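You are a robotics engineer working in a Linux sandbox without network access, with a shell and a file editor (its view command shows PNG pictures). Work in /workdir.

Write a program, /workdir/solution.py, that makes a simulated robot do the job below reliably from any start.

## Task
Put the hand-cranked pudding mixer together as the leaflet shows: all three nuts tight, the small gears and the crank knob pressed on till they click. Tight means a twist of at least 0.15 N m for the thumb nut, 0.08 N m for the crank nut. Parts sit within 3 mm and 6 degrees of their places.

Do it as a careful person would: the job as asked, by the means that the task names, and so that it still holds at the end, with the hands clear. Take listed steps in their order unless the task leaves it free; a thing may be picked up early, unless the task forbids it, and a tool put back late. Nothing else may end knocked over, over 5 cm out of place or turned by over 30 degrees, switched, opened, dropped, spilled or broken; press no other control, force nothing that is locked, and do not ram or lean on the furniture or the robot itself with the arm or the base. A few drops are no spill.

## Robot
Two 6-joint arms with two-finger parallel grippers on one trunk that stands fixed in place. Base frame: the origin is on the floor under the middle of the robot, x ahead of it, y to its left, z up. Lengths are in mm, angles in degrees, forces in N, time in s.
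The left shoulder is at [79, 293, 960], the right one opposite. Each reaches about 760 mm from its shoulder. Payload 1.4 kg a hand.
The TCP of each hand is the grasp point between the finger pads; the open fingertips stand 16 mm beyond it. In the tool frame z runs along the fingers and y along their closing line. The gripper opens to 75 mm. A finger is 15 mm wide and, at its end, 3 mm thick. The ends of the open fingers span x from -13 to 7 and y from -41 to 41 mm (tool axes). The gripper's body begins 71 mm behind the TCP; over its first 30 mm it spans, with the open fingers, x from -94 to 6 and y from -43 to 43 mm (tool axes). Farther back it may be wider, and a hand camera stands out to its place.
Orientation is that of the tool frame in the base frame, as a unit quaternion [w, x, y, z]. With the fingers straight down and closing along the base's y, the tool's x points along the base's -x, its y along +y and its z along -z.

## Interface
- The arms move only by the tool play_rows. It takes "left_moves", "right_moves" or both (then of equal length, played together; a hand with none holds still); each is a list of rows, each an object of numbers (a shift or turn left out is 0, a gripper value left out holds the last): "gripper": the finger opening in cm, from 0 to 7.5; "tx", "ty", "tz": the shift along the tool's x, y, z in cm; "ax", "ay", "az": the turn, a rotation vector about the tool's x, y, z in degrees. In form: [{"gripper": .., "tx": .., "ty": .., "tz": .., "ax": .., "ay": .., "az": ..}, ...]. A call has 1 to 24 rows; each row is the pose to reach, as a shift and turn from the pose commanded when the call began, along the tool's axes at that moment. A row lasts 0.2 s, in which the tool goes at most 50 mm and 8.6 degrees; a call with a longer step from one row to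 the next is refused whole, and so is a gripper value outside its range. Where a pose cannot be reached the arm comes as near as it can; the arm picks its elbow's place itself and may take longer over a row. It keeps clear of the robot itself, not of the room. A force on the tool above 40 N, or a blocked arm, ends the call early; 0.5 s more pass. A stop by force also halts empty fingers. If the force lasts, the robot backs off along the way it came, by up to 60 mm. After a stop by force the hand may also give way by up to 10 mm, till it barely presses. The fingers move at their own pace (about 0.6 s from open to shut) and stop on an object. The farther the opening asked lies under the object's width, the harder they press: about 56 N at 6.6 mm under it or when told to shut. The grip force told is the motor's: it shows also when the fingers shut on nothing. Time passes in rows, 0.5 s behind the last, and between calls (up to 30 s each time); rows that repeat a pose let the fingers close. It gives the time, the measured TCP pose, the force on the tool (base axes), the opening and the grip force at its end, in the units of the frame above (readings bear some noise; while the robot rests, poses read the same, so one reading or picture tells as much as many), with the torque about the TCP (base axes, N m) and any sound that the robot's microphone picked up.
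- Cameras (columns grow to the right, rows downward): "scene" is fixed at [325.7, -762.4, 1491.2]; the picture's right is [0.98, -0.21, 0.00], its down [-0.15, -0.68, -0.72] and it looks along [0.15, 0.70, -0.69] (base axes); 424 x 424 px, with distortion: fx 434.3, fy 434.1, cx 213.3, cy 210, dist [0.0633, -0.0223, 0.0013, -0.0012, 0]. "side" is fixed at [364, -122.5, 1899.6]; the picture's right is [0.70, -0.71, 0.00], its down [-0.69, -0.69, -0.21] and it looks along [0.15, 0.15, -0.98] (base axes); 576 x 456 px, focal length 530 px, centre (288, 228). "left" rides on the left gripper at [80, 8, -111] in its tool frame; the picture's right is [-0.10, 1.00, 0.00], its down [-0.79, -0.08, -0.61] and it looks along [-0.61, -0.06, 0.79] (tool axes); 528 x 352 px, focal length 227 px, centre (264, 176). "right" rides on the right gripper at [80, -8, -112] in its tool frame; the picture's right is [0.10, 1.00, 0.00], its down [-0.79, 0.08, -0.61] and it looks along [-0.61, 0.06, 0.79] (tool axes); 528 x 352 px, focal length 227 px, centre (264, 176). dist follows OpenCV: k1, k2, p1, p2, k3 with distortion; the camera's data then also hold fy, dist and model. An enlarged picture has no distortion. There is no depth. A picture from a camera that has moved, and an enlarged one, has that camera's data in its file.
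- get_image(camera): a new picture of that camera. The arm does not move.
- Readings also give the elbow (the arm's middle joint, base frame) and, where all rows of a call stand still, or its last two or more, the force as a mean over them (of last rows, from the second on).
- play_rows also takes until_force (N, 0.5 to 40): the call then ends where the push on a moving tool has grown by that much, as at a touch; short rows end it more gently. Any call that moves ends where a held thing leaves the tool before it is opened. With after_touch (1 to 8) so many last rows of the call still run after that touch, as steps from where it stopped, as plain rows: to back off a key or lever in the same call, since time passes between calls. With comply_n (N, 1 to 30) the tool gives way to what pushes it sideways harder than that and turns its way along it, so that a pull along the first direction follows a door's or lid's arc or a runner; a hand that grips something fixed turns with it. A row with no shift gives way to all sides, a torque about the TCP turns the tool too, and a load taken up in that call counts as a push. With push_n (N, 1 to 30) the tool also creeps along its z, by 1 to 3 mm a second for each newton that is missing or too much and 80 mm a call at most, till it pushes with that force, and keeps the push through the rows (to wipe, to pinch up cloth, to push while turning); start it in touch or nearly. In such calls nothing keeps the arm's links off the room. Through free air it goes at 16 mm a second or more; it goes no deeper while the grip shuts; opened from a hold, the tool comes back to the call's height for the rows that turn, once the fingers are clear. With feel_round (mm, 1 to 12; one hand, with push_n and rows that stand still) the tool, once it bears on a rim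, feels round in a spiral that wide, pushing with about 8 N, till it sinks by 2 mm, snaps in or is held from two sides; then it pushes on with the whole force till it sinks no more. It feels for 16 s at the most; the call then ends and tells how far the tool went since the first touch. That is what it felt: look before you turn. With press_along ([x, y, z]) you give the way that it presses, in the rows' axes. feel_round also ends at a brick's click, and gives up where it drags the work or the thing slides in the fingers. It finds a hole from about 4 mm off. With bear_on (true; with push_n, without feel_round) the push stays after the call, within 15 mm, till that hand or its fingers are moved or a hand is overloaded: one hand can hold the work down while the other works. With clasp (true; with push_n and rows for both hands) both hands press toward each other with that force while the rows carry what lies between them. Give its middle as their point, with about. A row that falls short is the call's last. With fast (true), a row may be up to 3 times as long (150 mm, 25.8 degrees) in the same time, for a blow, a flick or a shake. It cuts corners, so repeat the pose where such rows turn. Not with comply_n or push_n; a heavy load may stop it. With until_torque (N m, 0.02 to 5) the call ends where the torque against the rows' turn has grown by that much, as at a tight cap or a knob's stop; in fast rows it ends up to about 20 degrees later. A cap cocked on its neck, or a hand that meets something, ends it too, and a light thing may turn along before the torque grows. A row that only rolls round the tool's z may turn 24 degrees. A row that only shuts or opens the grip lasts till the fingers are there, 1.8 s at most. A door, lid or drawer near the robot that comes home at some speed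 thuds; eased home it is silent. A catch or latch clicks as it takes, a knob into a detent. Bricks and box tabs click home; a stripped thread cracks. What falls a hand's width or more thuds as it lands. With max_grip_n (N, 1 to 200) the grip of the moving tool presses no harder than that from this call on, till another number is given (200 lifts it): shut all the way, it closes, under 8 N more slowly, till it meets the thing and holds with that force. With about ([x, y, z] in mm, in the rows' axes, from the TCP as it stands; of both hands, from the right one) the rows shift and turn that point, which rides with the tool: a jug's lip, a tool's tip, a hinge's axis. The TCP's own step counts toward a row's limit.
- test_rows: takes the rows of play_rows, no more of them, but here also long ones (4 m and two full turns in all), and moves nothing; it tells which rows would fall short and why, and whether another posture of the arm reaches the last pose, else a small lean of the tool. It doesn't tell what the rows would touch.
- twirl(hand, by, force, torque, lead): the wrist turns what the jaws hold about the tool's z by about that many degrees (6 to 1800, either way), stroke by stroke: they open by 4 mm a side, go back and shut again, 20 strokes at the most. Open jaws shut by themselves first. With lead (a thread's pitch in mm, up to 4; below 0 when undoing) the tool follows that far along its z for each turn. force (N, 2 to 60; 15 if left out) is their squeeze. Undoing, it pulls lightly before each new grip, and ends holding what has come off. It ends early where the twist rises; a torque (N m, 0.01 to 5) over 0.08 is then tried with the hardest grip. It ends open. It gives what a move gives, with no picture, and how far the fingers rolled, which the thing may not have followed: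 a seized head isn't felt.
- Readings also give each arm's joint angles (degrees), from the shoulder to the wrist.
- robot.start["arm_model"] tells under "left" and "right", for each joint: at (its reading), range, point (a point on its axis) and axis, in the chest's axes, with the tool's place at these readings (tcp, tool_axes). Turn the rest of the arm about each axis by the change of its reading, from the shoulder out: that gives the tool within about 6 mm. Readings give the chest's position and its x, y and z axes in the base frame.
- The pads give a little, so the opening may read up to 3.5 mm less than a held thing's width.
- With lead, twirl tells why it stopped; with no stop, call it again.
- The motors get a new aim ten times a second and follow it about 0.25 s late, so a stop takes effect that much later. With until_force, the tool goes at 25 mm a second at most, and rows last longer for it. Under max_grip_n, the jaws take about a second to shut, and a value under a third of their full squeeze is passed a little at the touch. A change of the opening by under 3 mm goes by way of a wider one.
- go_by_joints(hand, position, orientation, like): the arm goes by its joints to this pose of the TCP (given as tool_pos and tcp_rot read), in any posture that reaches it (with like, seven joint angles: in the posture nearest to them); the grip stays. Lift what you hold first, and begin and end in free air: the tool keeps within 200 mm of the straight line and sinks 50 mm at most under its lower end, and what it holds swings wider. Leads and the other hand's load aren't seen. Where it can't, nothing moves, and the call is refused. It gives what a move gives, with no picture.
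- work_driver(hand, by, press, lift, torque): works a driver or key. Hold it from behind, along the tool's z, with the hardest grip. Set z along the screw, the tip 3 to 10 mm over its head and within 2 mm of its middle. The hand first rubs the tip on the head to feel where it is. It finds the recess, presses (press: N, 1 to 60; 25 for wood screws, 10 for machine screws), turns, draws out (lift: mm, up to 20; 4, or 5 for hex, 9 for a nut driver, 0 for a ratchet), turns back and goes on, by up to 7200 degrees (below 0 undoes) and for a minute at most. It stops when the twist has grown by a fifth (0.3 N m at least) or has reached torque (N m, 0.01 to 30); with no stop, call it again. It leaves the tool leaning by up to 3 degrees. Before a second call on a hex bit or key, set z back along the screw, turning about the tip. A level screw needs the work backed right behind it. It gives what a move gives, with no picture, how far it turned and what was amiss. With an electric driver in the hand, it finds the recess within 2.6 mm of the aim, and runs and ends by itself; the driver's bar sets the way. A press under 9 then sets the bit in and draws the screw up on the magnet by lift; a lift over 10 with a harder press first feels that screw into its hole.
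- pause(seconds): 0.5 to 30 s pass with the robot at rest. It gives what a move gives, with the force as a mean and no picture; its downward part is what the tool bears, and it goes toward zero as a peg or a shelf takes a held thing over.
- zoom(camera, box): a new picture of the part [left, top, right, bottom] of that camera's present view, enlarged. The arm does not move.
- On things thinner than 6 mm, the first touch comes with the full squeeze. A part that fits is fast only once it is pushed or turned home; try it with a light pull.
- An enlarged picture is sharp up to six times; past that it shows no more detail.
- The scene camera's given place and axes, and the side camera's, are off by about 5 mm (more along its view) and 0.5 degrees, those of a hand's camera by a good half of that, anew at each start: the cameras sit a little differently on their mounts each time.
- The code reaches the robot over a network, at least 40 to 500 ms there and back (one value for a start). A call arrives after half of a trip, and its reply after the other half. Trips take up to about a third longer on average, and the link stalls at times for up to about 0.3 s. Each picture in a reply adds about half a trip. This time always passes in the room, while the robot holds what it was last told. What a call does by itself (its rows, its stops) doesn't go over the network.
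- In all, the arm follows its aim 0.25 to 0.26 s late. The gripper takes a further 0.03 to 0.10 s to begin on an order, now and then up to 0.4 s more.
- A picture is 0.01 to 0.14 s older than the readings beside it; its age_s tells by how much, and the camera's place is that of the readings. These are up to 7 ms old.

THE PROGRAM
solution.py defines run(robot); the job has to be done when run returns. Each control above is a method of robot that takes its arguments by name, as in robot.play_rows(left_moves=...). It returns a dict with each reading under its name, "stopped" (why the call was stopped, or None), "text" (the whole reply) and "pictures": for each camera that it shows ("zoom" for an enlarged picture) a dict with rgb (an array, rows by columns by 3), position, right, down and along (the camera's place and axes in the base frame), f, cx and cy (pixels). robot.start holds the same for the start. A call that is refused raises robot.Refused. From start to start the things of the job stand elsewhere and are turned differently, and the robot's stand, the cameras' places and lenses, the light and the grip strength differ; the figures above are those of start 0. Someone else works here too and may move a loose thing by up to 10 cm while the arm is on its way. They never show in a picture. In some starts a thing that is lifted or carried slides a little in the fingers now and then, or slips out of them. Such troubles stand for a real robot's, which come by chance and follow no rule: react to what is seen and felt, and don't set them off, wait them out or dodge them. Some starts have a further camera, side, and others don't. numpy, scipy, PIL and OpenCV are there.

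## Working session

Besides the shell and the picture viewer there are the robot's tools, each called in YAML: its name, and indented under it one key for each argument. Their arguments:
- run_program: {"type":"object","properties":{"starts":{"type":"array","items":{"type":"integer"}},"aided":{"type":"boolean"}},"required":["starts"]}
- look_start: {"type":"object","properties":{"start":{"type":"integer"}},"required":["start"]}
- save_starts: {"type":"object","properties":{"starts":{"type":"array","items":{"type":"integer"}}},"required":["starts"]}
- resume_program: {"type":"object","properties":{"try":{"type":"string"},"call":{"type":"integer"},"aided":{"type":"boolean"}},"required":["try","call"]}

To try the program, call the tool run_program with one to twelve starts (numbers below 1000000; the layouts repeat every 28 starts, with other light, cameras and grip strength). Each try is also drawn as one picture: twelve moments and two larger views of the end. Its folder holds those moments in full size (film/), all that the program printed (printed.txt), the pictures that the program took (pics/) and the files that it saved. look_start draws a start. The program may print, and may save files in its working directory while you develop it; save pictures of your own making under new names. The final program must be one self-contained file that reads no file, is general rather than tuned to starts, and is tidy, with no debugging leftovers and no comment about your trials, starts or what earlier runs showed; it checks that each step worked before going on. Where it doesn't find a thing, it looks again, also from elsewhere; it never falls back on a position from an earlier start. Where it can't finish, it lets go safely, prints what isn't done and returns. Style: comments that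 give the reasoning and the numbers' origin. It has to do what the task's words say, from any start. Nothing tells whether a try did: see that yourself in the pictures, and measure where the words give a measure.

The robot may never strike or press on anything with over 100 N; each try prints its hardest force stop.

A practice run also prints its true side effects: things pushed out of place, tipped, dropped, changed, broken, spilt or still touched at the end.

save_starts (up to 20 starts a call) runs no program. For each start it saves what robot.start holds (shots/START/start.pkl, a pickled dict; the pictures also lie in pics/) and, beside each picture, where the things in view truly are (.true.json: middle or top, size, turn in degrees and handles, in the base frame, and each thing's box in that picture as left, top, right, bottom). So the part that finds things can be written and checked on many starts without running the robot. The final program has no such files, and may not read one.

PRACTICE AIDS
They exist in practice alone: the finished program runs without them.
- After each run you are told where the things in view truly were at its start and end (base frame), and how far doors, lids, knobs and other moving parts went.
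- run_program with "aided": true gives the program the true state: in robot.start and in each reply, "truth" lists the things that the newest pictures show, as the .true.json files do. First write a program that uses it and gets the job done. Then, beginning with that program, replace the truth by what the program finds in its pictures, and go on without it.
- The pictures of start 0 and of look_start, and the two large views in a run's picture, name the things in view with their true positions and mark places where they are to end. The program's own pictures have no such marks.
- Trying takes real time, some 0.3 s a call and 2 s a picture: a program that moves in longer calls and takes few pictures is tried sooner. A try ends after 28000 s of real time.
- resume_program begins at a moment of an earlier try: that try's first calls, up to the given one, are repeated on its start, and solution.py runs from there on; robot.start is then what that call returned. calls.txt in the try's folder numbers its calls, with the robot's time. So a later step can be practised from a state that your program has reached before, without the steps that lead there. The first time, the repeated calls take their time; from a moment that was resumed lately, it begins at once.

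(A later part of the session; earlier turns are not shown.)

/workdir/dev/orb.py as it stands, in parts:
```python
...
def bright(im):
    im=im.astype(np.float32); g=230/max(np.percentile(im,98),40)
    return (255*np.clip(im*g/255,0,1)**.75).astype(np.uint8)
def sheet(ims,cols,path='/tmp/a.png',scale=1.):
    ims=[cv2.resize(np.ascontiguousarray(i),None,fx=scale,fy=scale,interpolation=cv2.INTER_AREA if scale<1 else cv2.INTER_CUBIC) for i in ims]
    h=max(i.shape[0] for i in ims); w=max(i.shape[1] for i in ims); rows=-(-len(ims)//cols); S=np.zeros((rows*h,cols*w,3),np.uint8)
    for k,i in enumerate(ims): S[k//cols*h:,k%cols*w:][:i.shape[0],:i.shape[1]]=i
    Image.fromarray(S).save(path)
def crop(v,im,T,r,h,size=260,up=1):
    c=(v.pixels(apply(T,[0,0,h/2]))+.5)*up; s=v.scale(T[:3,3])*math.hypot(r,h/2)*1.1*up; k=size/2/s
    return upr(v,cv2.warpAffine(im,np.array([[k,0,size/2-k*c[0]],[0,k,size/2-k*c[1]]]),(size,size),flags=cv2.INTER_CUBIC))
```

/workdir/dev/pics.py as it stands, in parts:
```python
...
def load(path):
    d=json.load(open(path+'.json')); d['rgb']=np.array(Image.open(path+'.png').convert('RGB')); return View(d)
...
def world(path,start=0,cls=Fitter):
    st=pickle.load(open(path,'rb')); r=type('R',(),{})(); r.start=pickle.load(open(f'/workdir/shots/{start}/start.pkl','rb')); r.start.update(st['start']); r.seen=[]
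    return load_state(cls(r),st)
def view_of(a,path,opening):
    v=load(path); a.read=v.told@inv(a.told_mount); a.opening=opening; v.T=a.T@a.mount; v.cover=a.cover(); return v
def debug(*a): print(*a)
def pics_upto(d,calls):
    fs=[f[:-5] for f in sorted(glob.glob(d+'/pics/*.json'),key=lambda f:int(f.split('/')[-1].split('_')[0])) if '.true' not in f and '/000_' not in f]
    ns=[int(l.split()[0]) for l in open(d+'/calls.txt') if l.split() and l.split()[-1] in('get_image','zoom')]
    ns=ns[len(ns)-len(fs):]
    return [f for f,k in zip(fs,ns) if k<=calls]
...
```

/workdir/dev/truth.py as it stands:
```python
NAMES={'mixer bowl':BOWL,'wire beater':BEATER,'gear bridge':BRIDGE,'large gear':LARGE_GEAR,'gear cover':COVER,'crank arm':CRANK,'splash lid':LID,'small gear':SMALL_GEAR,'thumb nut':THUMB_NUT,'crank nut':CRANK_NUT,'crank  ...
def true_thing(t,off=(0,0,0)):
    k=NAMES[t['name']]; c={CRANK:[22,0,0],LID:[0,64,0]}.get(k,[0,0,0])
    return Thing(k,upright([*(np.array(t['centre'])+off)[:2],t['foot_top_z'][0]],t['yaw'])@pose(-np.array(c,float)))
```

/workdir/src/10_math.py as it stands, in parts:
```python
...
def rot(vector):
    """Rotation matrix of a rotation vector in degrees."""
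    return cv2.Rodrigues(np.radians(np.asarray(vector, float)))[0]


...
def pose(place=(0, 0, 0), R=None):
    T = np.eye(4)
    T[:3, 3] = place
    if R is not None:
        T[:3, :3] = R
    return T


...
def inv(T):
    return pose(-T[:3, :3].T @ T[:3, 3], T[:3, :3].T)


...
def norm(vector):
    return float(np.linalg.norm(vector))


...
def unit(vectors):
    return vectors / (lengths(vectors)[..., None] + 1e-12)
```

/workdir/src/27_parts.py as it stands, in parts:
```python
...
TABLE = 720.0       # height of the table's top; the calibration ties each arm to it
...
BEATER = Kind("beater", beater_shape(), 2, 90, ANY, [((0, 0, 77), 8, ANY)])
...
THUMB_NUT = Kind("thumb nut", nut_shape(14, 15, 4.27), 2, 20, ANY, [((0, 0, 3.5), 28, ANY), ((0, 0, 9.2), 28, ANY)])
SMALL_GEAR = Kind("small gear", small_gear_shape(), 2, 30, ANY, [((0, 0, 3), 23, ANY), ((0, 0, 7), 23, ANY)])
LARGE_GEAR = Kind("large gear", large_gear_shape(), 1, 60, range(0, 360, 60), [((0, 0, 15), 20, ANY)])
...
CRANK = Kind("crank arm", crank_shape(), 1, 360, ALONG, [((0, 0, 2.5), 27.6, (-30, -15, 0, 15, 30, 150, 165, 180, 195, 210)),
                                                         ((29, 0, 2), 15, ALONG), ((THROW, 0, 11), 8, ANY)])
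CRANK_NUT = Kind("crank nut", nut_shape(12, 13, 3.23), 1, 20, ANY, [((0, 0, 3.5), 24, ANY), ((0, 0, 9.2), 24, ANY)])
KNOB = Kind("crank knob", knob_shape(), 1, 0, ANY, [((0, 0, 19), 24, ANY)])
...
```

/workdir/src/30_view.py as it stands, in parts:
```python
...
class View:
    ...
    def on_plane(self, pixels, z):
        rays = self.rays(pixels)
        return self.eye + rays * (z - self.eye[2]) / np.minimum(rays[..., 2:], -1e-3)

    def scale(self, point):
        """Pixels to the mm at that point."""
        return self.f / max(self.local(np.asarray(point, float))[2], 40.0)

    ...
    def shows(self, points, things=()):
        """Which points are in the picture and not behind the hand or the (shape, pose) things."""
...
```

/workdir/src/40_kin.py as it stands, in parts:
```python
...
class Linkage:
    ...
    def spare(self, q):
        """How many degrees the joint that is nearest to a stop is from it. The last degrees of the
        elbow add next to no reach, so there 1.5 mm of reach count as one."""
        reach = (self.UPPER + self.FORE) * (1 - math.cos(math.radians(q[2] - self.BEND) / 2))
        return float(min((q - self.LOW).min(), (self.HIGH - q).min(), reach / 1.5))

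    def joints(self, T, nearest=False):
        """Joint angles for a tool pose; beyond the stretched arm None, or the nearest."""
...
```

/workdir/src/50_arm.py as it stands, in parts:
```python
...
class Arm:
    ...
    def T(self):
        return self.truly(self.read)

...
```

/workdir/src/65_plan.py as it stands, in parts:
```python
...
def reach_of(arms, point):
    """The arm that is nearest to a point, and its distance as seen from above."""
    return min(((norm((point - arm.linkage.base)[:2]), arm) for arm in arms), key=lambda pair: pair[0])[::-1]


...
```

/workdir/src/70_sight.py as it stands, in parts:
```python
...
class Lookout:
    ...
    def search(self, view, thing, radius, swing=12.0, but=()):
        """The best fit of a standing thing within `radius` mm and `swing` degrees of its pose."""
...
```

```bash
cd /workdir; cat > dev/falls.py <<'E'
exec(open('/workdir/dev/pics.py').read())
import re
def after(run,tag):
    d=f'/workdir/runs/{run}'; L=world(f'{d}/state_{tag}.pkl'); n=pickle.load(open(f'{d}/state_{tag}.pkl','rb'))['calls']
    nxt=[int(l.split()[4]) for l in open(d+'/debug.txt') if l.startswith('== STATE drop') and int(l.split()[4])>n]
    a=len(pics_upto(d,n)); fs=pics_upto(d,nxt[0] if nxt else 9999)[a:]
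    fs=[f for f in fs if f.endswith('zoom')]; over,close=[],[]; k=0
    while k<len(fs):
        v=load(fs[k]); arm=min(L.arms,key=lambda a:(v.told[1,3]-a.linkage.base[1])**2) 
        w=load(fs[k+1]) if k+1<len(fs) else None
        # which arm: the one whose joints fit
        c=[a for a in L.arms if (lambda q:q is not None and a.linkage.spare(q)>0)(a.linkage.joints(v.told@inv(a.told_mount)))]
        if len(c)==1: arm=c[0]
        elif c: 
            p=v.on_plane(v.size/2,TABLE); arm=reach_of(L.arms,p)[0]
        v=view_of(arm,fs[k],40)
        if w is not None and norm(w.eye-v.told[:3,3])<2 and abs(v.f-454)<3:
            v.rgb,v.size=np.hstack([v.rgb,w.rgb]),v.size*[2,1]; over.append(v); k+=2
        else: close.append(v); k+=1
    return L,over,close
def offset(run,L):
    m=re.search(r'mixer bowl middle \[([^\]]*)\]',open(f'/workdir/runs/{run}/'+'film.txt').read()) if False else None
BOWLS={'0':[646,94],'2':[549,99],'6':[606,5],'7':[635,46],'9':[548,144],'13':[580,7]}
FAILS=[('041_start0','drop1',THUMB_NUT,[677,-157,738]),('041_start0','drop5',CRANK,[506,-368,730]),('041_start2','drop1',KNOB,[373,106,739]),('041_start2','drop2',CRANK_NUT,[504,177,726]),
('041_start2','drop3',BEATER,[482,-310,749]),('041_start9','drop0',CRANK_NUT,[492,437,739]),('041_start9','drop2',SMALL_GEAR,[529,-200,736]),('041_start13','drop1',LARGE_GEAR,[509,271,741])]
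def place(run,L,c): return np.array(c)+np.r_[L.bowl.T[:2,3]-BOWLS[run.split('start')[1]],0]
E
cat > /tmp/t3.py <<'E'
exec(open('/workdir/dev/falls.py').read())
ims=[]
for run,tag,kind,c in FAILS:
    L,over,close=after(run,tag); p=place(run,L,c); print(run,tag,len(over),len(close))
    vs=[v for v in over+close if v.shows(p[None]).all()]
    vs=sorted(vs,key=lambda v:-v.scale(p))[:1]+[v for v in over[:6] if v.shows(p[None]).all()][:2]
    vs+=[None]*(3-len(vs))
    for v in vs: ims.append(np.zeros((220,220,3),np.uint8) if v is None else crop(v,bright(v.rgb),pose(p-[0,0,10]),max(kind.extent,kind.height/2)+25,20,220))
sheet(ims,6)
E
OMP_NUM_THREADS=1 python3 /tmp/t3.py
```

```text
041_start0 drop1 14 13
041_start0 drop5 12 12
041_start2 drop1 12 15
041_start2 drop2 20 22
041_start2 drop3 20 7
041_start9 drop0 12 15
041_start9 drop2 18 9
041_start13 drop1 20 20
```

View /tmp/a.png

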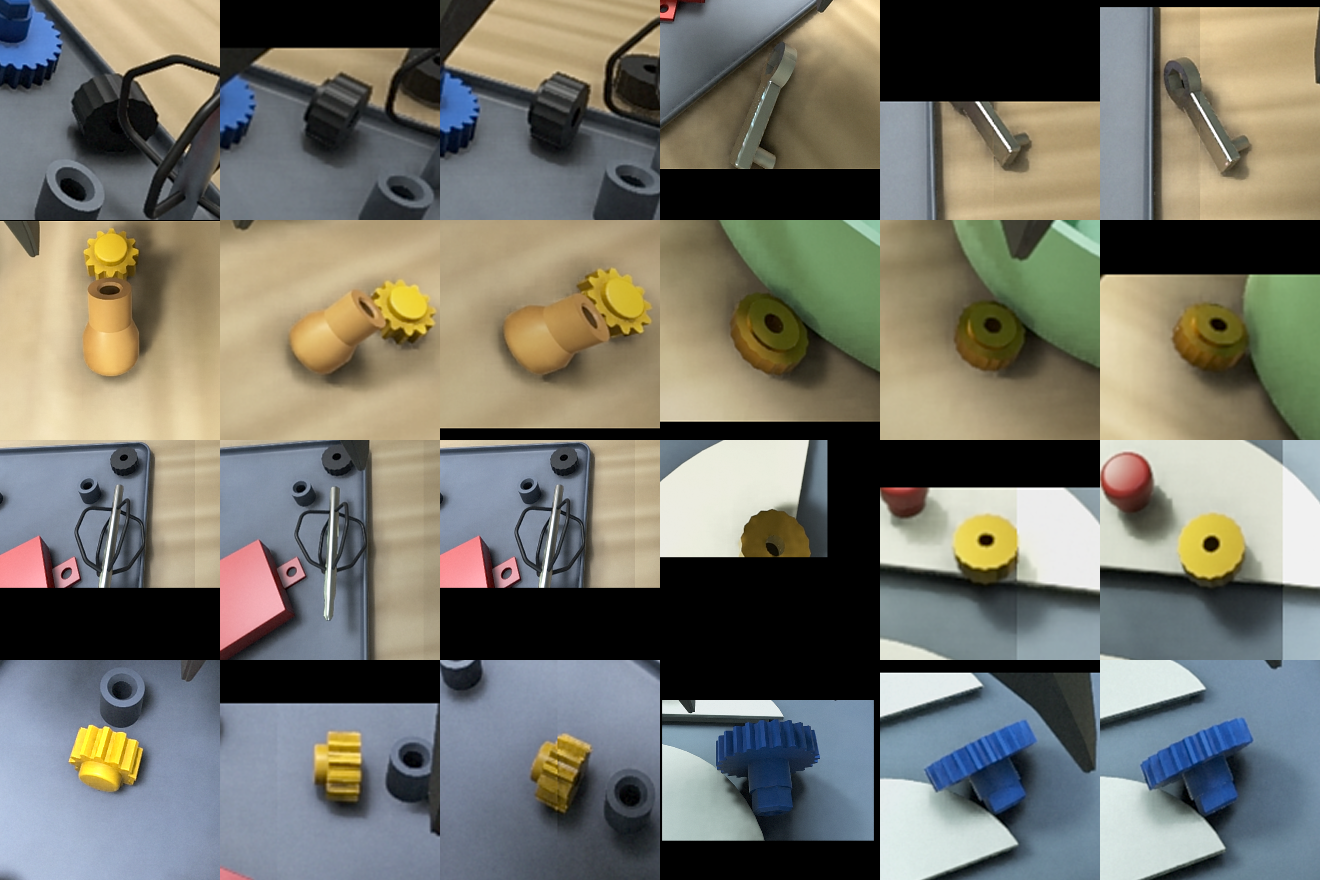

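```bash
cd /workdir; cp -r src /tmp/src_bak7; cat > /tmp/t4.py <<'E'
exec(open('/workdir/dev/pics.py').read())
# stable faces of the crank
C=CRANK.shape.corners; H=ConvexHull(C); com=np.array([21,0,4.8])
F={}
for eq,s in zip(H.equations,H.simplices):
    a,b,c=C[s]; F.setdefault(tuple(eq.round(3)),[]).append(s)
for eq,ss in F.items():
    n=np.array(eq[:3]); pts=C[np.unique(ss)]; u=unit(np.cross(n,[.3,.5,.8])); w=np.cross(n,u)
    poly=cv2.convexHull(np.c_[pts@u,pts@w].astype(np.float32)); d=cv2.pointPolygonTest(poly,(float(com@u),float(com@w)),True)
    if d>-1.5:
        up=-n; lean=math.degrees(math.acos(up[2])); spin=math.degrees(math.atan2(up[1],-up[0]))
        print(round(lean),round(spin),round(d,1),round(-(com@n+eq[3]),1), (rot([0,lean,0])@rot([0,0,spin]))[2].round(2),up.round(2))
E
OMP_NUM_THREADS=1 python3 /tmp/t4.py
```

```text
109 0 2.3 36.9 [-0.95  0.   -0.33] [-0.95  0.   -0.32]
108 83 0.5 12.5 [-0.12  0.94 -0.32] [-0.12  0.94 -0.32]
108 -83 0.5 12.5 [-0.12 -0.94 -0.32] [-0.12 -0.94 -0.32]
167 -163 -1.4 11.1 [ 0.21 -0.06 -0.98] [ 0.21 -0.06 -0.98]
168 -174 0.2 11.1 [ 0.21 -0.02 -0.98] [ 0.21 -0.02 -0.98]
168 -169 -0.8 11.1 [ 0.21 -0.04 -0.98] [ 0.21 -0.04 -0.98]
168 174 0.2 11.1 [ 0.21  0.02 -0.98] [ 0.21  0.02 -0.98]
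167 163 -1.4 11.1 [ 0.21  0.06 -0.98] [ 0.21  0.06 -0.98]
168 169 -0.8 11.1 [ 0.21  0.04 -0.98] [ 0.21  0.04 -0.98]
90 0 3.0 38.0 [-1.  0.  0.] [-1. -0. -0.]
90 83 3.5 12.0 [-0.12  0.99  0.  ] [-0.12  0.99  0.  ]
90 -83 3.5 12.0 [-0.12 -0.99  0.  ] [-0.12 -0.99  0.  ]
90 174 -0.6 35.4 [1.  0.1 0. ] [1.  0.1 0. ]
90 -174 -0.6 35.4 [ 1.  -0.1  0. ] [ 1.  -0.1 -0. ]
0 180 12.0 4.8 [0. 0. 1.] [0. 0. 1.]
```

```bash
cd /workdir && ls && wc -l src/*.py dev/*.py && cat dev/build.py && cat /tmp/sub.py
```

```text
dev
pics
runs
shots
solution.py
src
start0
    98 src/10_math.py
   167 src/20_shape.py
    51 src/25_hand.py
   283 src/27_parts.py
   255 src/30_view.py
    81 src/40_kin.py
   254 src/50_arm.py
   131 src/60_room.py
   195 src/65_plan.py
   140 src/68_detect.py
   371 src/70_sight.py
   368 src/80_hands.py
   449 src/85_mixer.py
    20 src/90_run.py
    14 dev/armfit.py
    78 dev/ba.py
    54 dev/base0.py
    10 dev/build.py
    12 dev/collect.py
    11 dev/det.py
    75 dev/dry.py
    42 dev/dryfall.py
    16 dev/e1.py
    17 dev/e2.py
    32 dev/e3.py
    14 dev/e4.py
    21 dev/e5.py
    31 dev/e6.py
    31 dev/e7.py
    26 dev/falls.py
    12 dev/finger0.py
    20 dev/fitpart.py
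    20 dev/kin0.py
    25 dev/layouts.py
    20 dev/lib.py
    16 dev/lint.py
    13 dev/mont.py
    12 dev/offline.py
    29 dev/orb.py
    24 dev/pics.py
    33 dev/probe1.py
    18 dev/shapes0.py
    61 dev/shapes1.py
    69 dev/state.py
    15 dev/stats.py
    32 dev/surv.py
    28 dev/tap.py
     4 dev/truth.py
    29 dev/x1.py
     6 dev/x2.py
    52 dev/x3.py
    17 dev/x4.py
    61 dev/x5.py
  3963 total
#!/usr/bin/env python3
"""build.py [exp.py [state.pkl]]  (dev build)"""
import sys,glob,pickle,base64,zlib,math
src=''.join(open(f).read() for f in sorted(glob.glob('/workdir/src/*.py')))
src+=''.join(open('/workdir/dev/'+f).read() for f in('tap.py','truth.py','state.py'))
if len(sys.argv)>2:
    raws=[open(f,'rb').read() for f in sys.argv[2:]]; blob=[base64.b64encode(zlib.compress(raw)).decode() for raw in raws]; print('call',[pickle.loads(raw)['calls'] for raw in raws])
    src+=f'BLOB={blob!r}\n'
if len(sys.argv)>1: src+=open(sys.argv[1]).read()
compile(src,'solution','exec'); open('/workdir/solution.py','w').write(src)
def sub(p,*pairs):
    p='/workdir/'+p
    s=open(p).read()
    for a,b in pairs:
        assert s.count(a)==1,(p,a,s.count(a))
        s=s.replace(a,b)
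    open(p,'w').write(s)
def cut(p,a,b,new):
    p='/workdir/'+p
    s=open(p).read(); assert s.count(a)==1,(p,a,s.count(a)); i=s.index(a); j=s.index(b,i+1) if b else len(s)
    open(p,'w').write(s[:i]+new+s[j:])
```

```bash
cd /workdir && cat src/10_math.py src/20_shape.py src/25_hand.py src/27_parts.py
```

```text
import copy
import functools
import math
import re

import cv2
import numpy as np
from scipy.optimize import linprog
from scipy.spatial import ConvexHull
from scipy.spatial.transform import Rotation

# ======================================================================================
# Poses: 4 x 4 matrices, mm and degrees
# ======================================================================================

UP = np.array([0.0, 0.0, 1.0])


def rot(vector):
    """Rotation matrix of a rotation vector in degrees."""
    return cv2.Rodrigues(np.radians(np.asarray(vector, float)))[0]


def rot_vector(R):
    return np.degrees(Rotation.from_matrix(R[:3, :3]).as_rotvec())


def pose(place=(0, 0, 0), R=None):
    T = np.eye(4)
    T[:3, 3] = place
    if R is not None:
        T[:3, :3] = R
    return T


def upright(place, yaw=0.0):
    return pose(place, rot([0, 0, yaw]))


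def inv(T):
    return pose(-T[:3, :3].T @ T[:3, 3], T[:3, :3].T)


def apply(T, points):
    return np.asarray(points, float) @ T[:3, :3].T + T[:3, 3]


def shifted(T, shift):
    return pose(T[:3, 3] + shift, T[:3, :3])


def nudged(T, step):
    """T shifted by step[:3] and turned about its own origin by step[3:] (outer axes)."""
    return pose(T[:3, 3] + step[:3], rot(step[3:]) @ T[:3, :3])


def gap(A, B):
    """The step for which nudged(B, step) is A."""
    return np.r_[A[:3, 3] - B[:3, 3], rot_vector(A[:3, :3] @ B[:3, :3].T)]


def yaw_of(T):
    return math.degrees(math.atan2(T[1, 0], T[0, 0]))


def lean_of(T):
    return math.degrees(math.acos(np.clip(T[2, 2], -1, 1)))


def levelled(T, yaw=None):
    return upright(T[:3, 3], yaw_of(T) if yaw is None else yaw)


def settled(T):
    """Pose T made level, unless it leans by more than a fit errs."""
    return T if lean_of(T) > 2.5 else levelled(T)


def wrap(angle, period=360.0):
    return (angle + period / 2) % period - period / 2


def heading(angle):
    return np.array([math.cos(math.radians(angle)), math.sin(math.radians(angle)), 0.0])


def norm(vector):
    return float(np.linalg.norm(vector))


def lengths(vectors):
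    return np.sqrt(np.einsum("...i,...i", vectors, vectors))


def unit(vectors):
    return vectors / (lengths(vectors)[..., None] + 1e-12)


# ======================================================================================
# Shapes: the edges that a thing shows, and the convex solids with which it hides edges
# ======================================================================================

def ring(radius, count=24, at=(0, 0), start=0.0):
    angles = np.radians(start) + np.arange(count) * 2 * math.pi / count
    return np.c_[np.cos(angles), np.sin(angles)] * radius + at


def cog(count, *corners):
    """Outline with `count` teeth, each made of corners (radius, degrees from the tooth's middle)."""
    return np.array([radius * heading(k * 360 / count + angle)[:2] for k in range(count) for radius, angle in corners])


def box(x0, x1, y0, y1):
    return np.array([[x0, y0], [x1, y0], [x1, y1], [x0, y1]], float)


def at_height(outline, z):
    return np.c_[outline, np.full(len(outline), z)]


class Shape:
    """Origin: the middle of the foot; z up. `pitch` is the spacing of the edge samples."""

    SKIN = 0.25     # solids are shrunk by this, so that they don't hide their own edges

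    def __init__(self, pitch=1.0):
        self.pitch = pitch
        self.points, self.tangents, self.weights = np.zeros((0, 3)), np.zeros((0, 3)), np.zeros(0)
        self.rods = []          # round bodies: their outline depends on the view
        self.shoulders = []     # rounded top edges: likewise
        self.solids = []        # the planes of each
        self.balls = np.zeros((0, 4))       # the middle and the radius of a ball round each
        self.hulls = []         # the corners of each convex piece that the hand must keep clear of
        self.corners = np.zeros((0, 3))

    def _add(self, points, tangents, weight):
        self.points = np.r_[self.points, points]
        self.tangents = np.r_[self.tangents, np.broadcast_to(unit(tangents), points.shape)]
        self.weights = np.r_[self.weights, np.full(len(points), weight)]

    def _steps(self, length, least=1, pitch=None):
        count = max(least, round(length / (pitch or self.pitch)))
        return (np.arange(count)[:, None] + 0.5) / count

    def line(self, a, b, weight=1.0):
        a, b = np.array(a, float), np.array(b, float)
        self._add(a + self._steps(norm(b - a)) * (b - a), b - a, weight)

    def loop(self, outline, z, weight=1.0):
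        corners = at_height(outline, z)
        for a, b in zip(corners, np.roll(corners, -1, 0)):
            self.line(a, b, weight)

    def circle(self, radius, z, at=(0, 0), weight=1.0, arc=(0, 360)):
        span = math.radians(arc[1] - arc[0])
        angles = math.radians(arc[0]) + span * self._steps(span * radius, 16)[:, 0]
        c, s = np.cos(angles), np.sin(angles)
        self._add(at_height(np.c_[c, s] * radius + at, z), np.c_[-s, c, 0 * c], weight)

    def solid(self, corners):
        planes = np.unique(ConvexHull(corners).equations.round(5), axis=0)
        planes[:, 3] += self.SKIN
        middle = (corners.min(0) + corners.max(0)) / 2
        self.solids.append(planes)
        self.balls = np.r_[self.balls, [[*middle, lengths(corners - middle).max()]]]
        self.bulk(corners)

    def bulk(self, corners):
        """A convex piece that is in the hand's way, but hides nothing."""
        self.hulls.append(corners)
        self.corners = np.r_[self.corners, corners]

    def prism(self, outline, z0, z1, top=1.0, foot=0.5, side=0.5, filled=True):
        """An outline drawn upward; the numbers weigh its edges (0 leaves them out)."""
        for z, weight in ((z1, top), (z0, foot)):
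            if weight:
                self.loop(outline, z, weight)
        for corner in outline if side else ():
            self.line([*corner, z0], [*corner, z1], side)
        if filled:
            self.solid(np.r_[at_height(outline, z0), at_height(outline, z1)])

    def cone(self, r0, z0, r1, z1, at=(0, 0), top=1.0, foot=0.5, side=1.0, filled=True):
        for radius, z, weight in ((r1, z1, top), (r0, z0, foot)):
            if weight:
                self.circle(radius, z, at, weight)
        if side:
            self.rod([*at, z0], r0, [*at, z1], r1, side)
        if filled:
            count = 32 if r0 > 10 else 16
            self.solid(np.r_[at_height(ring(r0, count, at), z0), at_height(ring(r1, count, at), z1)])

    def rod(self, a, ra, b, rb, weight=1.0):
        self.rods.append((np.array(a, float), ra, np.array(b, float), rb, weight))

    def shoulder(self, radius, z, rounding, at=(0, 0)):
        """The rounded edge of an upright round body with its top at z."""
        self.shoulders.append((np.array([*at, z - rounding]), radius - rounding, rounding))
        self.cone(radius, z - rounding, radius - 0.6 * rounding, z, at, top=0, foot=0, side=0)

    def edges(self, eye):
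        """Points, tangents and weights of all edges as seen from `eye` (own frame)."""
        points, tangents, weights = [self.points], [self.tangents], [self.weights]
        for a, ra, b, rb, weight in self.rods:
            length = norm(b - a)
            axis = (b - a) / length
            along = (eye - a) @ axis
            toward = eye - a - along * axis
            cosine = (ra + (rb - ra) * along / length) / (norm(toward) + 1e-9)
            if abs(cosine) > 0.95:      # seen end-on, it has no straight outline
                continue
            toward = unit(toward)
            steps = self._steps(length, 3)
            for sine in np.array([1, -1]) * math.sqrt(1 - cosine ** 2):
                out = cosine * toward + sine * np.cross(axis, toward)
                p, q = a + ra * out, b + rb * out
                points.append(p + steps * (q - p))
                tangents.append(np.tile(unit(q - p), (len(steps), 1)))
                weights.append(np.full(len(steps), weight))
        for middle, radius, rounding in self.shoulders:
            sight = unit(middle - eye)
            angles = math.atan2(sight[1], sight[0]) + (self._steps(3 * (radius + rounding), 8) - 0.5) * math.pi
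            out = np.c_[np.cos(angles), np.sin(angles), 0 * angles]
            normals = unit(abs(sight[2]) * out + (out @ sight)[:, None] * UP)      # at right angles to the sight
            points.append(middle + radius * out + rounding * normals)
            tangents.append(np.cross(normals, sight))
            weights.append(np.ones(len(out)))
        return np.concatenate(points), unit(np.concatenate(tangents)), np.concatenate(weights)

    def hides(self, eye, points, grow=0.0):
        """Which of the points lie behind or in the solids, seen from `eye` (own frame)."""
        hidden = np.zeros(len(points), bool)
        rays, middles = points - eye, self.balls[:, :3] - eye
        along = middles @ unit(rays).T
        nearest = np.clip(along, 0, lengths(rays))
        grazes = nearest * (2 * along - nearest) > (lengths(middles) ** 2 - (self.balls[:, 3] + 2 * grow) ** 2)[:, None]
        for k in np.flatnonzero(grazes.any(1)):
            planes, near = self.solids[k], np.flatnonzero(grazes[k] & ~hidden)
            rate = planes[:, :3] @ rays[near].T + 1e-9
            cross = (grow - planes[:, 3] - planes[:, :3] @ eye)[:, None] / rate
            hidden[near] = np.where(rate < 0, cross, 0).max(0) < np.where(rate > 0, cross, 1).min(0)
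        return hidden


class Group:
    """Several (shape, pose) members that act as one shape."""

    pitch = 1.5

    def __init__(self, members):
        self.members = members
        self.hulls = [apply(T, corners) for shape, T in members for corners in shape.hulls]
        self.corners = np.concatenate(self.hulls)

    def edges(self, eye):
        parts = []
        for shape, T in self.members:
            points, tangents, weights = shape.edges(apply(inv(T), eye))
            parts.append((apply(T, points), tangents @ T[:3, :3].T, weights))
        return tuple(map(np.concatenate, zip(*parts)))

    def hides(self, eye, points, grow=0.0):
        return np.any([shape.hides(apply(inv(T), eye), apply(inv(T), points), grow) for shape, T in self.members], 0)


def finger_shape(opening, edges=True):
    """Both fingers and the gripper's body in the tool frame, as measured in the hand cameras."""
    shape = Shape()
    # (z, thickness) of a finger's outer edge on the camera's side; (z, x) of its far edge.
    outer = ((14.5, 2.97), (8, 4.11), (0, 5.49), (-8, 6.86), (-13, 7.93), (-30, 14.92), (-47, 21.91))
    far = ((14, -3.7), (8, -10.8), (2, -17.7), (-4, -22.7), (-10, -27.7), (-18, -34.2), (-26, -40.5),
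           (-34, -47.6))
    for side in (-1, 1):
        def at(x, out, z):
            return [x, side * (opening / 2 + out), z]

        if edges:
            front = [at(5.8 + 0.0106 * (16 - z), thick, z) for z, thick in outer]
            back = [at(x, 0.045 * (16 - z) - 0.39, z) for z, x in far]
            for chain in (front, back) if opening > 35 else (front,):
                for a, b in zip(chain, chain[1:]):
                    shape.line(a, b)
            shape.line(at(5.3, 0.6, 16), at(5.3, 1.8, 16), 6)
        else:
            cuts = [[at(x, out, z) for x, out in ((6.3, -0.3), (6.3, thick), (end, inner), (end, inner + 3))]
                    for z, thick, end, inner in ((16.3, 2.8, -3, -0.3), (0, 5.6, -20, 0), (-12, 7.7, -30, 0.5),
                                                 (-50, 23.5, -62, 2), (-70, 24, -90, 2))]
            for a, b in zip(cuts, cuts[1:]):
                shape.solid(np.array(a + b))
    if not edges:
        shape.prism(box(-94, 2, -45, 45), -180, -66, top=0, foot=0, side=0)
    return shape


def lattice(low, high, pitch):
    """Points on the faces of a box."""
    axes = [np.linspace(a, b, max(2, math.ceil((b - a) / pitch) + 1)) for a, b in zip(low, high)]
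    points = np.stack(np.meshgrid(*axes), -1).reshape(-1, 3)
    return points[((points == low) | (points == high)).any(1)]


@functools.lru_cache(None)
def hand_points(opening, side):
    """Points all over a hand (tool frame), to be kept clear of things."""
    parts = []
    for z in np.r_[16:-30:-3.5, -30:-75:-8]:
        far = np.interp(-z, [-16, -2, 18, 34, 55, 70], [-3, -18, -34, -48, -75, -92])
        thick = np.interp(-z, [-16, 13, 47, 70], [2.8, 8, 22, 24])
        for x in np.linspace(far, 6.3, math.ceil((6.3 - far) / (4 if z > -30 else 9)) + 1):
            parts += [[[x, way * (opening / 2 + out), z] for out in (0, thick / 2, thick) for way in (-1, 1)]]
    parts += [lattice([-94, -48, -101], [6, 48, -71], 10), lattice([-100, -32, -200], [-12, 32, -101], 14),
              lattice([-12, -5, -128], [80, 5, -117], 8) + [0, 4 * side, 0],      # the camera's stalk
              lattice([-12, -12, -24], [12, 12, 0], 6) @ rot([0, -37.6, 0]).T + [80, 8 * side, -112]]
    return np.concatenate(parts)


# ======================================================================================
# The parts, measured in close pictures (mm). Each stands on z = 0; x is its long axis.
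# ======================================================================================

TABLE = 720.0       # height of the table's top; the calibration ties each arm to it
# How far from the mixer's middle the studs, the beaters, the cover's pins and the crank's pin are.
STUD, SOCKET, PIN, THROW = 111.0, 36.0, 65.0, 50.3


def bowl_shape():
    shape = Shape(2.5)
    shape.cone(77.9, 6.4, 95.5, 90, filled=False)
    shape.circle(91.8, 90)
    shape.circle(74.3, 7.2)
    rings = [at_height(ring(radius, 32), z) for radius, z in ((77.9, 6.4), (95.5, 90), (75.8, 7.2), (92.8, 90))]
    for k in range(32):
        shape.solid(np.concatenate([points[[k - 1, k]] for points in rings]))
    shape.prism(ring(76, 32), 0, 7.2, top=0, foot=0, side=0)
    shape.pitch = 1.2
    for way in (-1, 1):
        socket, stud = (way * SOCKET, 0), (way * STUD, 0)
        shape.cone(8.9, 7.2, 8.9, 27.1, socket, foot=0.3)
        shape.circle(5.6, 27.1, socket)
        shape.prism(box(way * 93.6, way * 125.7, -18.8, 18.8), 82.1, 89.3, top=0, foot=0, side=0)
        for z in (82.1, 89.3):
            shape.line([way * 125.7, -17, z], [way * 125.7, 17, z], 0.5)
            for y in (-18.8, 18.8):
                shape.line([way * 95.6, y, z], [way * 123.7, y, z], 0.5)
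        shape.cone(3.8, 89.3, 3.8, 111, stud, top=0, foot=0)
        shape.circle(2.9, 112, stud, 0.5)
    return shape


def small_gear_shape():
    shape = Shape(0.7)
    teeth = cog(12, (10.9, -12), (13.45, -4), (13.45, 4), (10.9, 12))
    shape.prism(teeth, 0, 12, foot=0.3, side=0, filled=False)
    shape.cone(10.9, 0, 10.9, 12, top=0, foot=0, side=0)
    for tooth in teeth.reshape(12, 4, 2):
        shape.prism(tooth, 0, 12, top=0, foot=0, side=0)
        for corner in tooth[1:3]:
            shape.line([*corner, 0], [*corner, 12], 0.2)
    shape.cone(7.8, 12, 7.8, 16.2, top=0.3)
    shape.shoulder(7.8, 17, 0.8)
    return shape


def large_gear_shape():
    shape = Shape(0.9)
    teeth = cog(24, (23, 1.5), (25.5, 5.5), (25.5, 9.5), (23, 13.5))
    shape.prism(teeth, 0, 12, foot=0.3, side=0, filled=False)
    shape.cone(23.7, 0, 23.7, 12, top=0, foot=0, side=0)
    shape.rod([0, 0, 0], 25.4, [0, 0, 12], 25.4)
    shape.cone(10, 12, 10, 24.5, top=0.5, foot=1)
    shape.prism(ring(9.3, 6, start=30), 24.5, 32.7, side=1)
    shape.loop(ring(7.85, 6, start=30), 34)
    shape.circle(4.2, 34, weight=2)
    return shape


def nut_shape(radius, height, bore):
    shape = Shape(0.6)
    flutes = cog(18, (1.021 * radius, 0), (0.979 * radius, 10))
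    shape.prism(flutes, 3, height, foot=0.7, side=0, filled=False)
    for corner in flutes[::2]:
        shape.line([*corner, 3], [*corner, height], 0.15)
    shape.cone(0.99 * radius, 3, 0.99 * radius, height, top=0, foot=0, side=0)
    shape.circle(bore, height, weight=2)
    shape.cone(0.7 * radius, 0, 0.7 * radius, 3, top=0, foot=0, side=0)
    return shape


def knob_shape():
    shape = Shape(0.7)
    shape.cone(9, 0, 9, 15, top=0, foot=1)
    shape.cone(9, 15, 12, 22, top=0.5)
    shape.cone(12, 22, 12, 31.2, top=0, foot=0)
    shape.shoulder(12, 36, 4.8)
    return shape


def beater_shape():
    shape = Shape(1.2)
    shape.cone(4, 0, 4, 88, top=0)
    shape.cone(3, 90, 3, 101.3, top=0, foot=0)
    shape.cone(3, 101.3, 1.5, 104, foot=0)
    for k in range(4):
        bends = [out * heading(45 + 90 * k) + z * UP
                 for out, z in ((4, 23.4), (25.1, 27.9), (28.2, 47.6), (16.2, 65.9), (4, 70.9))]
        for a, b in zip(bends, bends[1:]):
            shape.rod(a, 1.35, b, 1.35, 0.6)
    shape.bulk(np.r_[at_height(ring(29), 26), at_height(ring(29), 50)])
    shape.bulk(np.r_[at_height(ring(22), 50), at_height(ring(17.5), 66), at_height(ring(5), 70)])
    return shape


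def bridge_shape():
    shape = Shape(1.5)
    shape.prism(box(-126, 126, -28, 28), 0, 8)
    shape.pitch = 0.8
    for way in (-1, 1):
        shape.circle(4.3, 8, (way * STUD, 0))
        shape.circle(4.2, 8, (way * SOCKET, 0))
        shape.cone(2.9, 8, 2.9, 20, (way * PIN, 0), top=0.5, foot=0.3, side=0.5)
    shape.cone(4, 8, 4, 42.5, top=0.3, foot=0.3, side=0.6)
    shape.cone(3, 42.5, 3, 53.5, top=0.6, foot=0)
    return shape


def cover_shape():
    shape = Shape(1.2)
    shape.prism(box(-55.6, 55.6, -29.5, 29.5), 0, 23)
    shape.circle(10.8, 23)
    for way in (-1, 1):
        shape.prism(box(way * 55.6, way * 73, -9, 9), 0, 4.6)
        shape.circle(3.75, 4.6, (way * PIN, 0))
    return shape


def crank_shape():
    shape = Shape(0.8)
    shape.cone(14.6, 0, 14.6, 8.5, top=0)
    shape.circle(14.6, 8.5, arc=(32, 328))
    shape.loop(ring(9.65, 6, start=30), 8.5, 1.5)
    shape.prism(box(12.5, 59, -7.5, 7.5), 0, 7.8, top=0, foot=0, side=0)
    for z, weight in ((7.8, 1), (0, 0.5)):
        corners = at_height(box(12.5, 59, -7.5, 7.5), z)
        for a, b in zip(corners, corners[1:]):
            shape.line(a, b, weight)
    shape.cone(4, 7.8, 4, 21.5, (THROW, 0), top=0)
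    shape.circle(3.1, 22.8, (THROW, 0))
    return shape


def lid_shape():
    """Its origin is the middle of its arc, which comes to lie over the middle of the bowl."""
    def segment(radius, y, count):
        angles = np.linspace(math.asin(y / radius), math.pi - math.asin(y / radius), count)
        return np.c_[np.cos(angles), np.sin(angles)] * radius

    shape = Shape(1.5)
    shape.prism(segment(98.2, 30.3, 33), 5.5, 8.1, side=0)
    shape.prism(segment(91, 33.4, 17), 0, 5.5, top=0, side=0)
    shape.pitch = 0.8
    shape.cone(7.8, 8.1, 7.8, 17.3, (0, 60), top=0, foot=1)
    shape.cone(9.8, 17.3, 9.8, 25, (0, 60), top=0, foot=1)
    shape.shoulder(9.8, 27.8, 2.8, (0, 60))
    return shape


def tray_shape():
    def outline(inset):
        return np.concatenate([ring(13 - inset, 16, (x * 124.5, y * 137), 90 * k)[:5]
                               for k, (x, y) in enumerate(((1, 1), (-1, 1), (-1, -1), (1, -1)))])

    shape = Shape(4)
    outer, inner = outline(0), outline(6)
    shape.prism(outer, 0, 11, foot=1, side=0, filled=False)
    shape.loop(inner, 11, 0.5)
    shape.prism(inner, 0, 4, top=0, foot=0, side=0)
    for k in range(len(outer)):
        shape.bulk(np.r_[at_height(outer[[k - 1, k]], 12), at_height(inner[[k - 1, k]], 12)])
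    return shape


def tube_shape():
    shape = Shape()
    shape.cone(9, 0, 9, 20)
    shape.circle(5.4, 20)
    return shape


def foot_shape(bore, collar=0):
    """What shows of a round part only when it has fallen over."""
    shape = Shape(0.6)
    shape.circle(bore, 0, weight=2)
    if collar:
        shape.cone(collar, 0, collar, 3, top=0.5, foot=1, filled=False)
    return shape


def evenly(outline, pitch):
    """Points along a closed outline, at most `pitch` apart."""
    return np.concatenate([np.linspace(a, b, math.ceil(norm(b - a) / pitch), endpoint=False)
                           for a, b in zip(outline, np.roll(outline, -1, 0))])


def underside(corners):
    """A grid of points all over the foot of a convex piece."""
    outline = cv2.convexHull(corners[:, :2].astype(np.float32))
    xs, ys = (np.arange(low + 2, high, 8.0) for low, high in zip(corners.min(0)[:2], corners.max(0)[:2]))
    inside = [(x, y) for x in xs for y in ys if cv2.pointPolygonTest(outline, (x, y), False) > 0]
    return at_height(np.reshape(inside, (-1, 2)), corners[:, 2].min())


ANY = range(0, 360, 15)
ALONG = (0, 180)


class Kind:
    """A kind of thing, and how it is held.

    period: the turn after which it looks the same (0 if round); spins: those after which it fits
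    the same; handles: for each, the lowest point that the fingertips reach on the upright line
    through it, its width, and the hand's headings that fit. All but the first are makeshifts."""

    def __init__(self, name, shape, count=1, period=360, spins=ANY, handles=()):
        self.name, self.shape, self.count, self.period = name, shape, count, period
        self.spins, self.handles = spins, handles
        self.height = shape.corners[:, 2].max()
        self.rim = at_height(evenly(cv2.convexHull(shape.corners[:, :2].astype(np.float32))[:, 0], 12), 0)
        self.points = np.concatenate([shape.corners] + [underside(corners) for corners in shape.hulls])
        self.middle = (self.rim.min(0) + self.rim.max(0)) / 2
        self.extent = lengths(self.rim - self.middle).max()
        self.part, self.lean = self, 0


class Fallen(Kind):
    """A part that has come to lie on its side or on its head.

    It is turned by `spin` about its own z and then leans over by `lean` degrees about y. The fingers
    take it along y at its point `waist`, and may let go once it leans by one of the angles `release`."""

    def __init__(self, part, lean, waist, width, release, spin=0, foot=None):
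        R = rot([0, lean, 0]) @ rot([0, 0, spin])
        lowest = (part.shape.edges(1000 * R[1])[0] @ R[2]).min()
        self.stance, self.release = pose(-(R @ waist) * [1, 1, 0] - lowest * UP, R), release
        shape = Group([(shape, self.stance) for shape in (part.shape, foot) if shape])
        # The fingertips reach 5 mm past the waist, so that the part can't be squeezed out.
        handle = max(apply(self.stance, waist)[2] - 5, 2.5) * UP
        if lean == 180:
            super().__init__(part.name, shape, 0, part.period, ANY, [(handle, width, ANY)])
        else:
            super().__init__(part.name, shape, 0, 360, (0,), [(handle, width, ALONG)])
        self.part, self.lean = part, lean


BOWL = Kind("bowl", bowl_shape(), period=180)
TRAY = Kind("tray", tray_shape(), 2, 180)
TUBE = Kind("holder tube", tube_shape(), 2, 0)      # these stand fixed on one of the trays
BEATER = Kind("beater", beater_shape(), 2, 90, ANY, [((0, 0, 77), 8, ANY)])
BRIDGE = Kind("bridge", bridge_shape(), 1, 180, ALONG, [((0, 0, 24), 8, ANY)])
THUMB_NUT = Kind("thumb nut", nut_shape(14, 15, 4.27), 2, 20, ANY, [((0, 0, 3.5), 28, ANY), ((0, 0, 9.2), 28, ANY)])
SMALL_GEAR = Kind("small gear", small_gear_shape(), 2, 30, ANY, [((0, 0, 3), 23, ANY), ((0, 0, 7), 23, ANY)])
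LARGE_GEAR = Kind("large gear", large_gear_shape(), 1, 60, range(0, 360, 60), [((0, 0, 15), 20, ANY)])
COVER = Kind("cover", cover_shape(), 1, 180, ALONG, [((0, 0, 8), 59, ALONG), ((0, 0, 14), 59, ALONG),
                                                     ((30, 0, 14), 59, ALONG), ((-30, 0, 14), 59, ALONG)])
CRANK = Kind("crank arm", crank_shape(), 1, 360, ALONG, [((0, 0, 2.5), 27.6, (-30, -15, 0, 15, 30, 150, 165, 180, 195, 210)),
                                                         ((29, 0, 2), 15, ALONG), ((THROW, 0, 11), 8, ANY)])
CRANK_NUT = Kind("crank nut", nut_shape(12, 13, 3.23), 1, 20, ANY, [((0, 0, 3.5), 24, ANY), ((0, 0, 9.2), 24, ANY)])
KNOB = Kind("crank knob", knob_shape(), 1, 0, ANY, [((0, 0, 19), 24, ANY)])
LID = Kind("splash lid", lid_shape(), 2, 360, (0,), [((0, 60, 13), 20, ANY)])
PARTS = (BEATER, BRIDGE, THUMB_NUT, SMALL_GEAR, LARGE_GEAR, COVER, CRANK, CRANK_NUT, KNOB, LID)


@functools.lru_cache(None)
def stances(part):
    """All the ways in which a part may come to rest. The angles are those of the faces of its convex hull.

    A hand can tip by about 100 degrees over the table, so a part on its head is first laid on its side."""
    if part is BEATER:
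        return part, *(Fallen(part, lean, (0, 0, 82), 8, (0,)) for lean in (84, 108))
    if part is CRANK:
        return part, Fallen(part, 167, (0, 0, 4), 27.6, (72, 78), 180), \
            *(Fallen(part, 90, (THROW, 0, 15), 8, (10, 25, 38), spin) for spin in (83, -83))
    if part not in (THUMB_NUT, CRANK_NUT, SMALL_GEAR, LARGE_GEAR, KNOB):
        return (part,)      # the flat ones don't turn over
    squat = {90: (10, 25, 38), 180: (90, 100)}      # these fall on their feet from up to 49 degrees
    height, width, foot, releases = {
        THUMB_NUT: (9, 28, foot_shape(4.27, 9.8), squat),
        CRANK_NUT: (8, 24, foot_shape(3.23, 8.4), squat),
        SMALL_GEAR: (6, 23, foot_shape(3.1), squat),
        LARGE_GEAR: (6, 48, foot_shape(4.2), {90: (10, 25, 40), 128: (40, 50), 180: (90, 100)}),
        KNOB: (26, 24, foot_shape(4.1), {82: (0, 10), 180: (82, 92)})}[part]
    return part, *(Fallen(part, lean, (0, 0, height), width, release, foot=foot) for lean, release in releases.items())


class Thing:
    def __init__(self, kind, T):
        self.kind, self.shape, self.T = kind, kind.shape, T
        self.tight = self.moved = False
```

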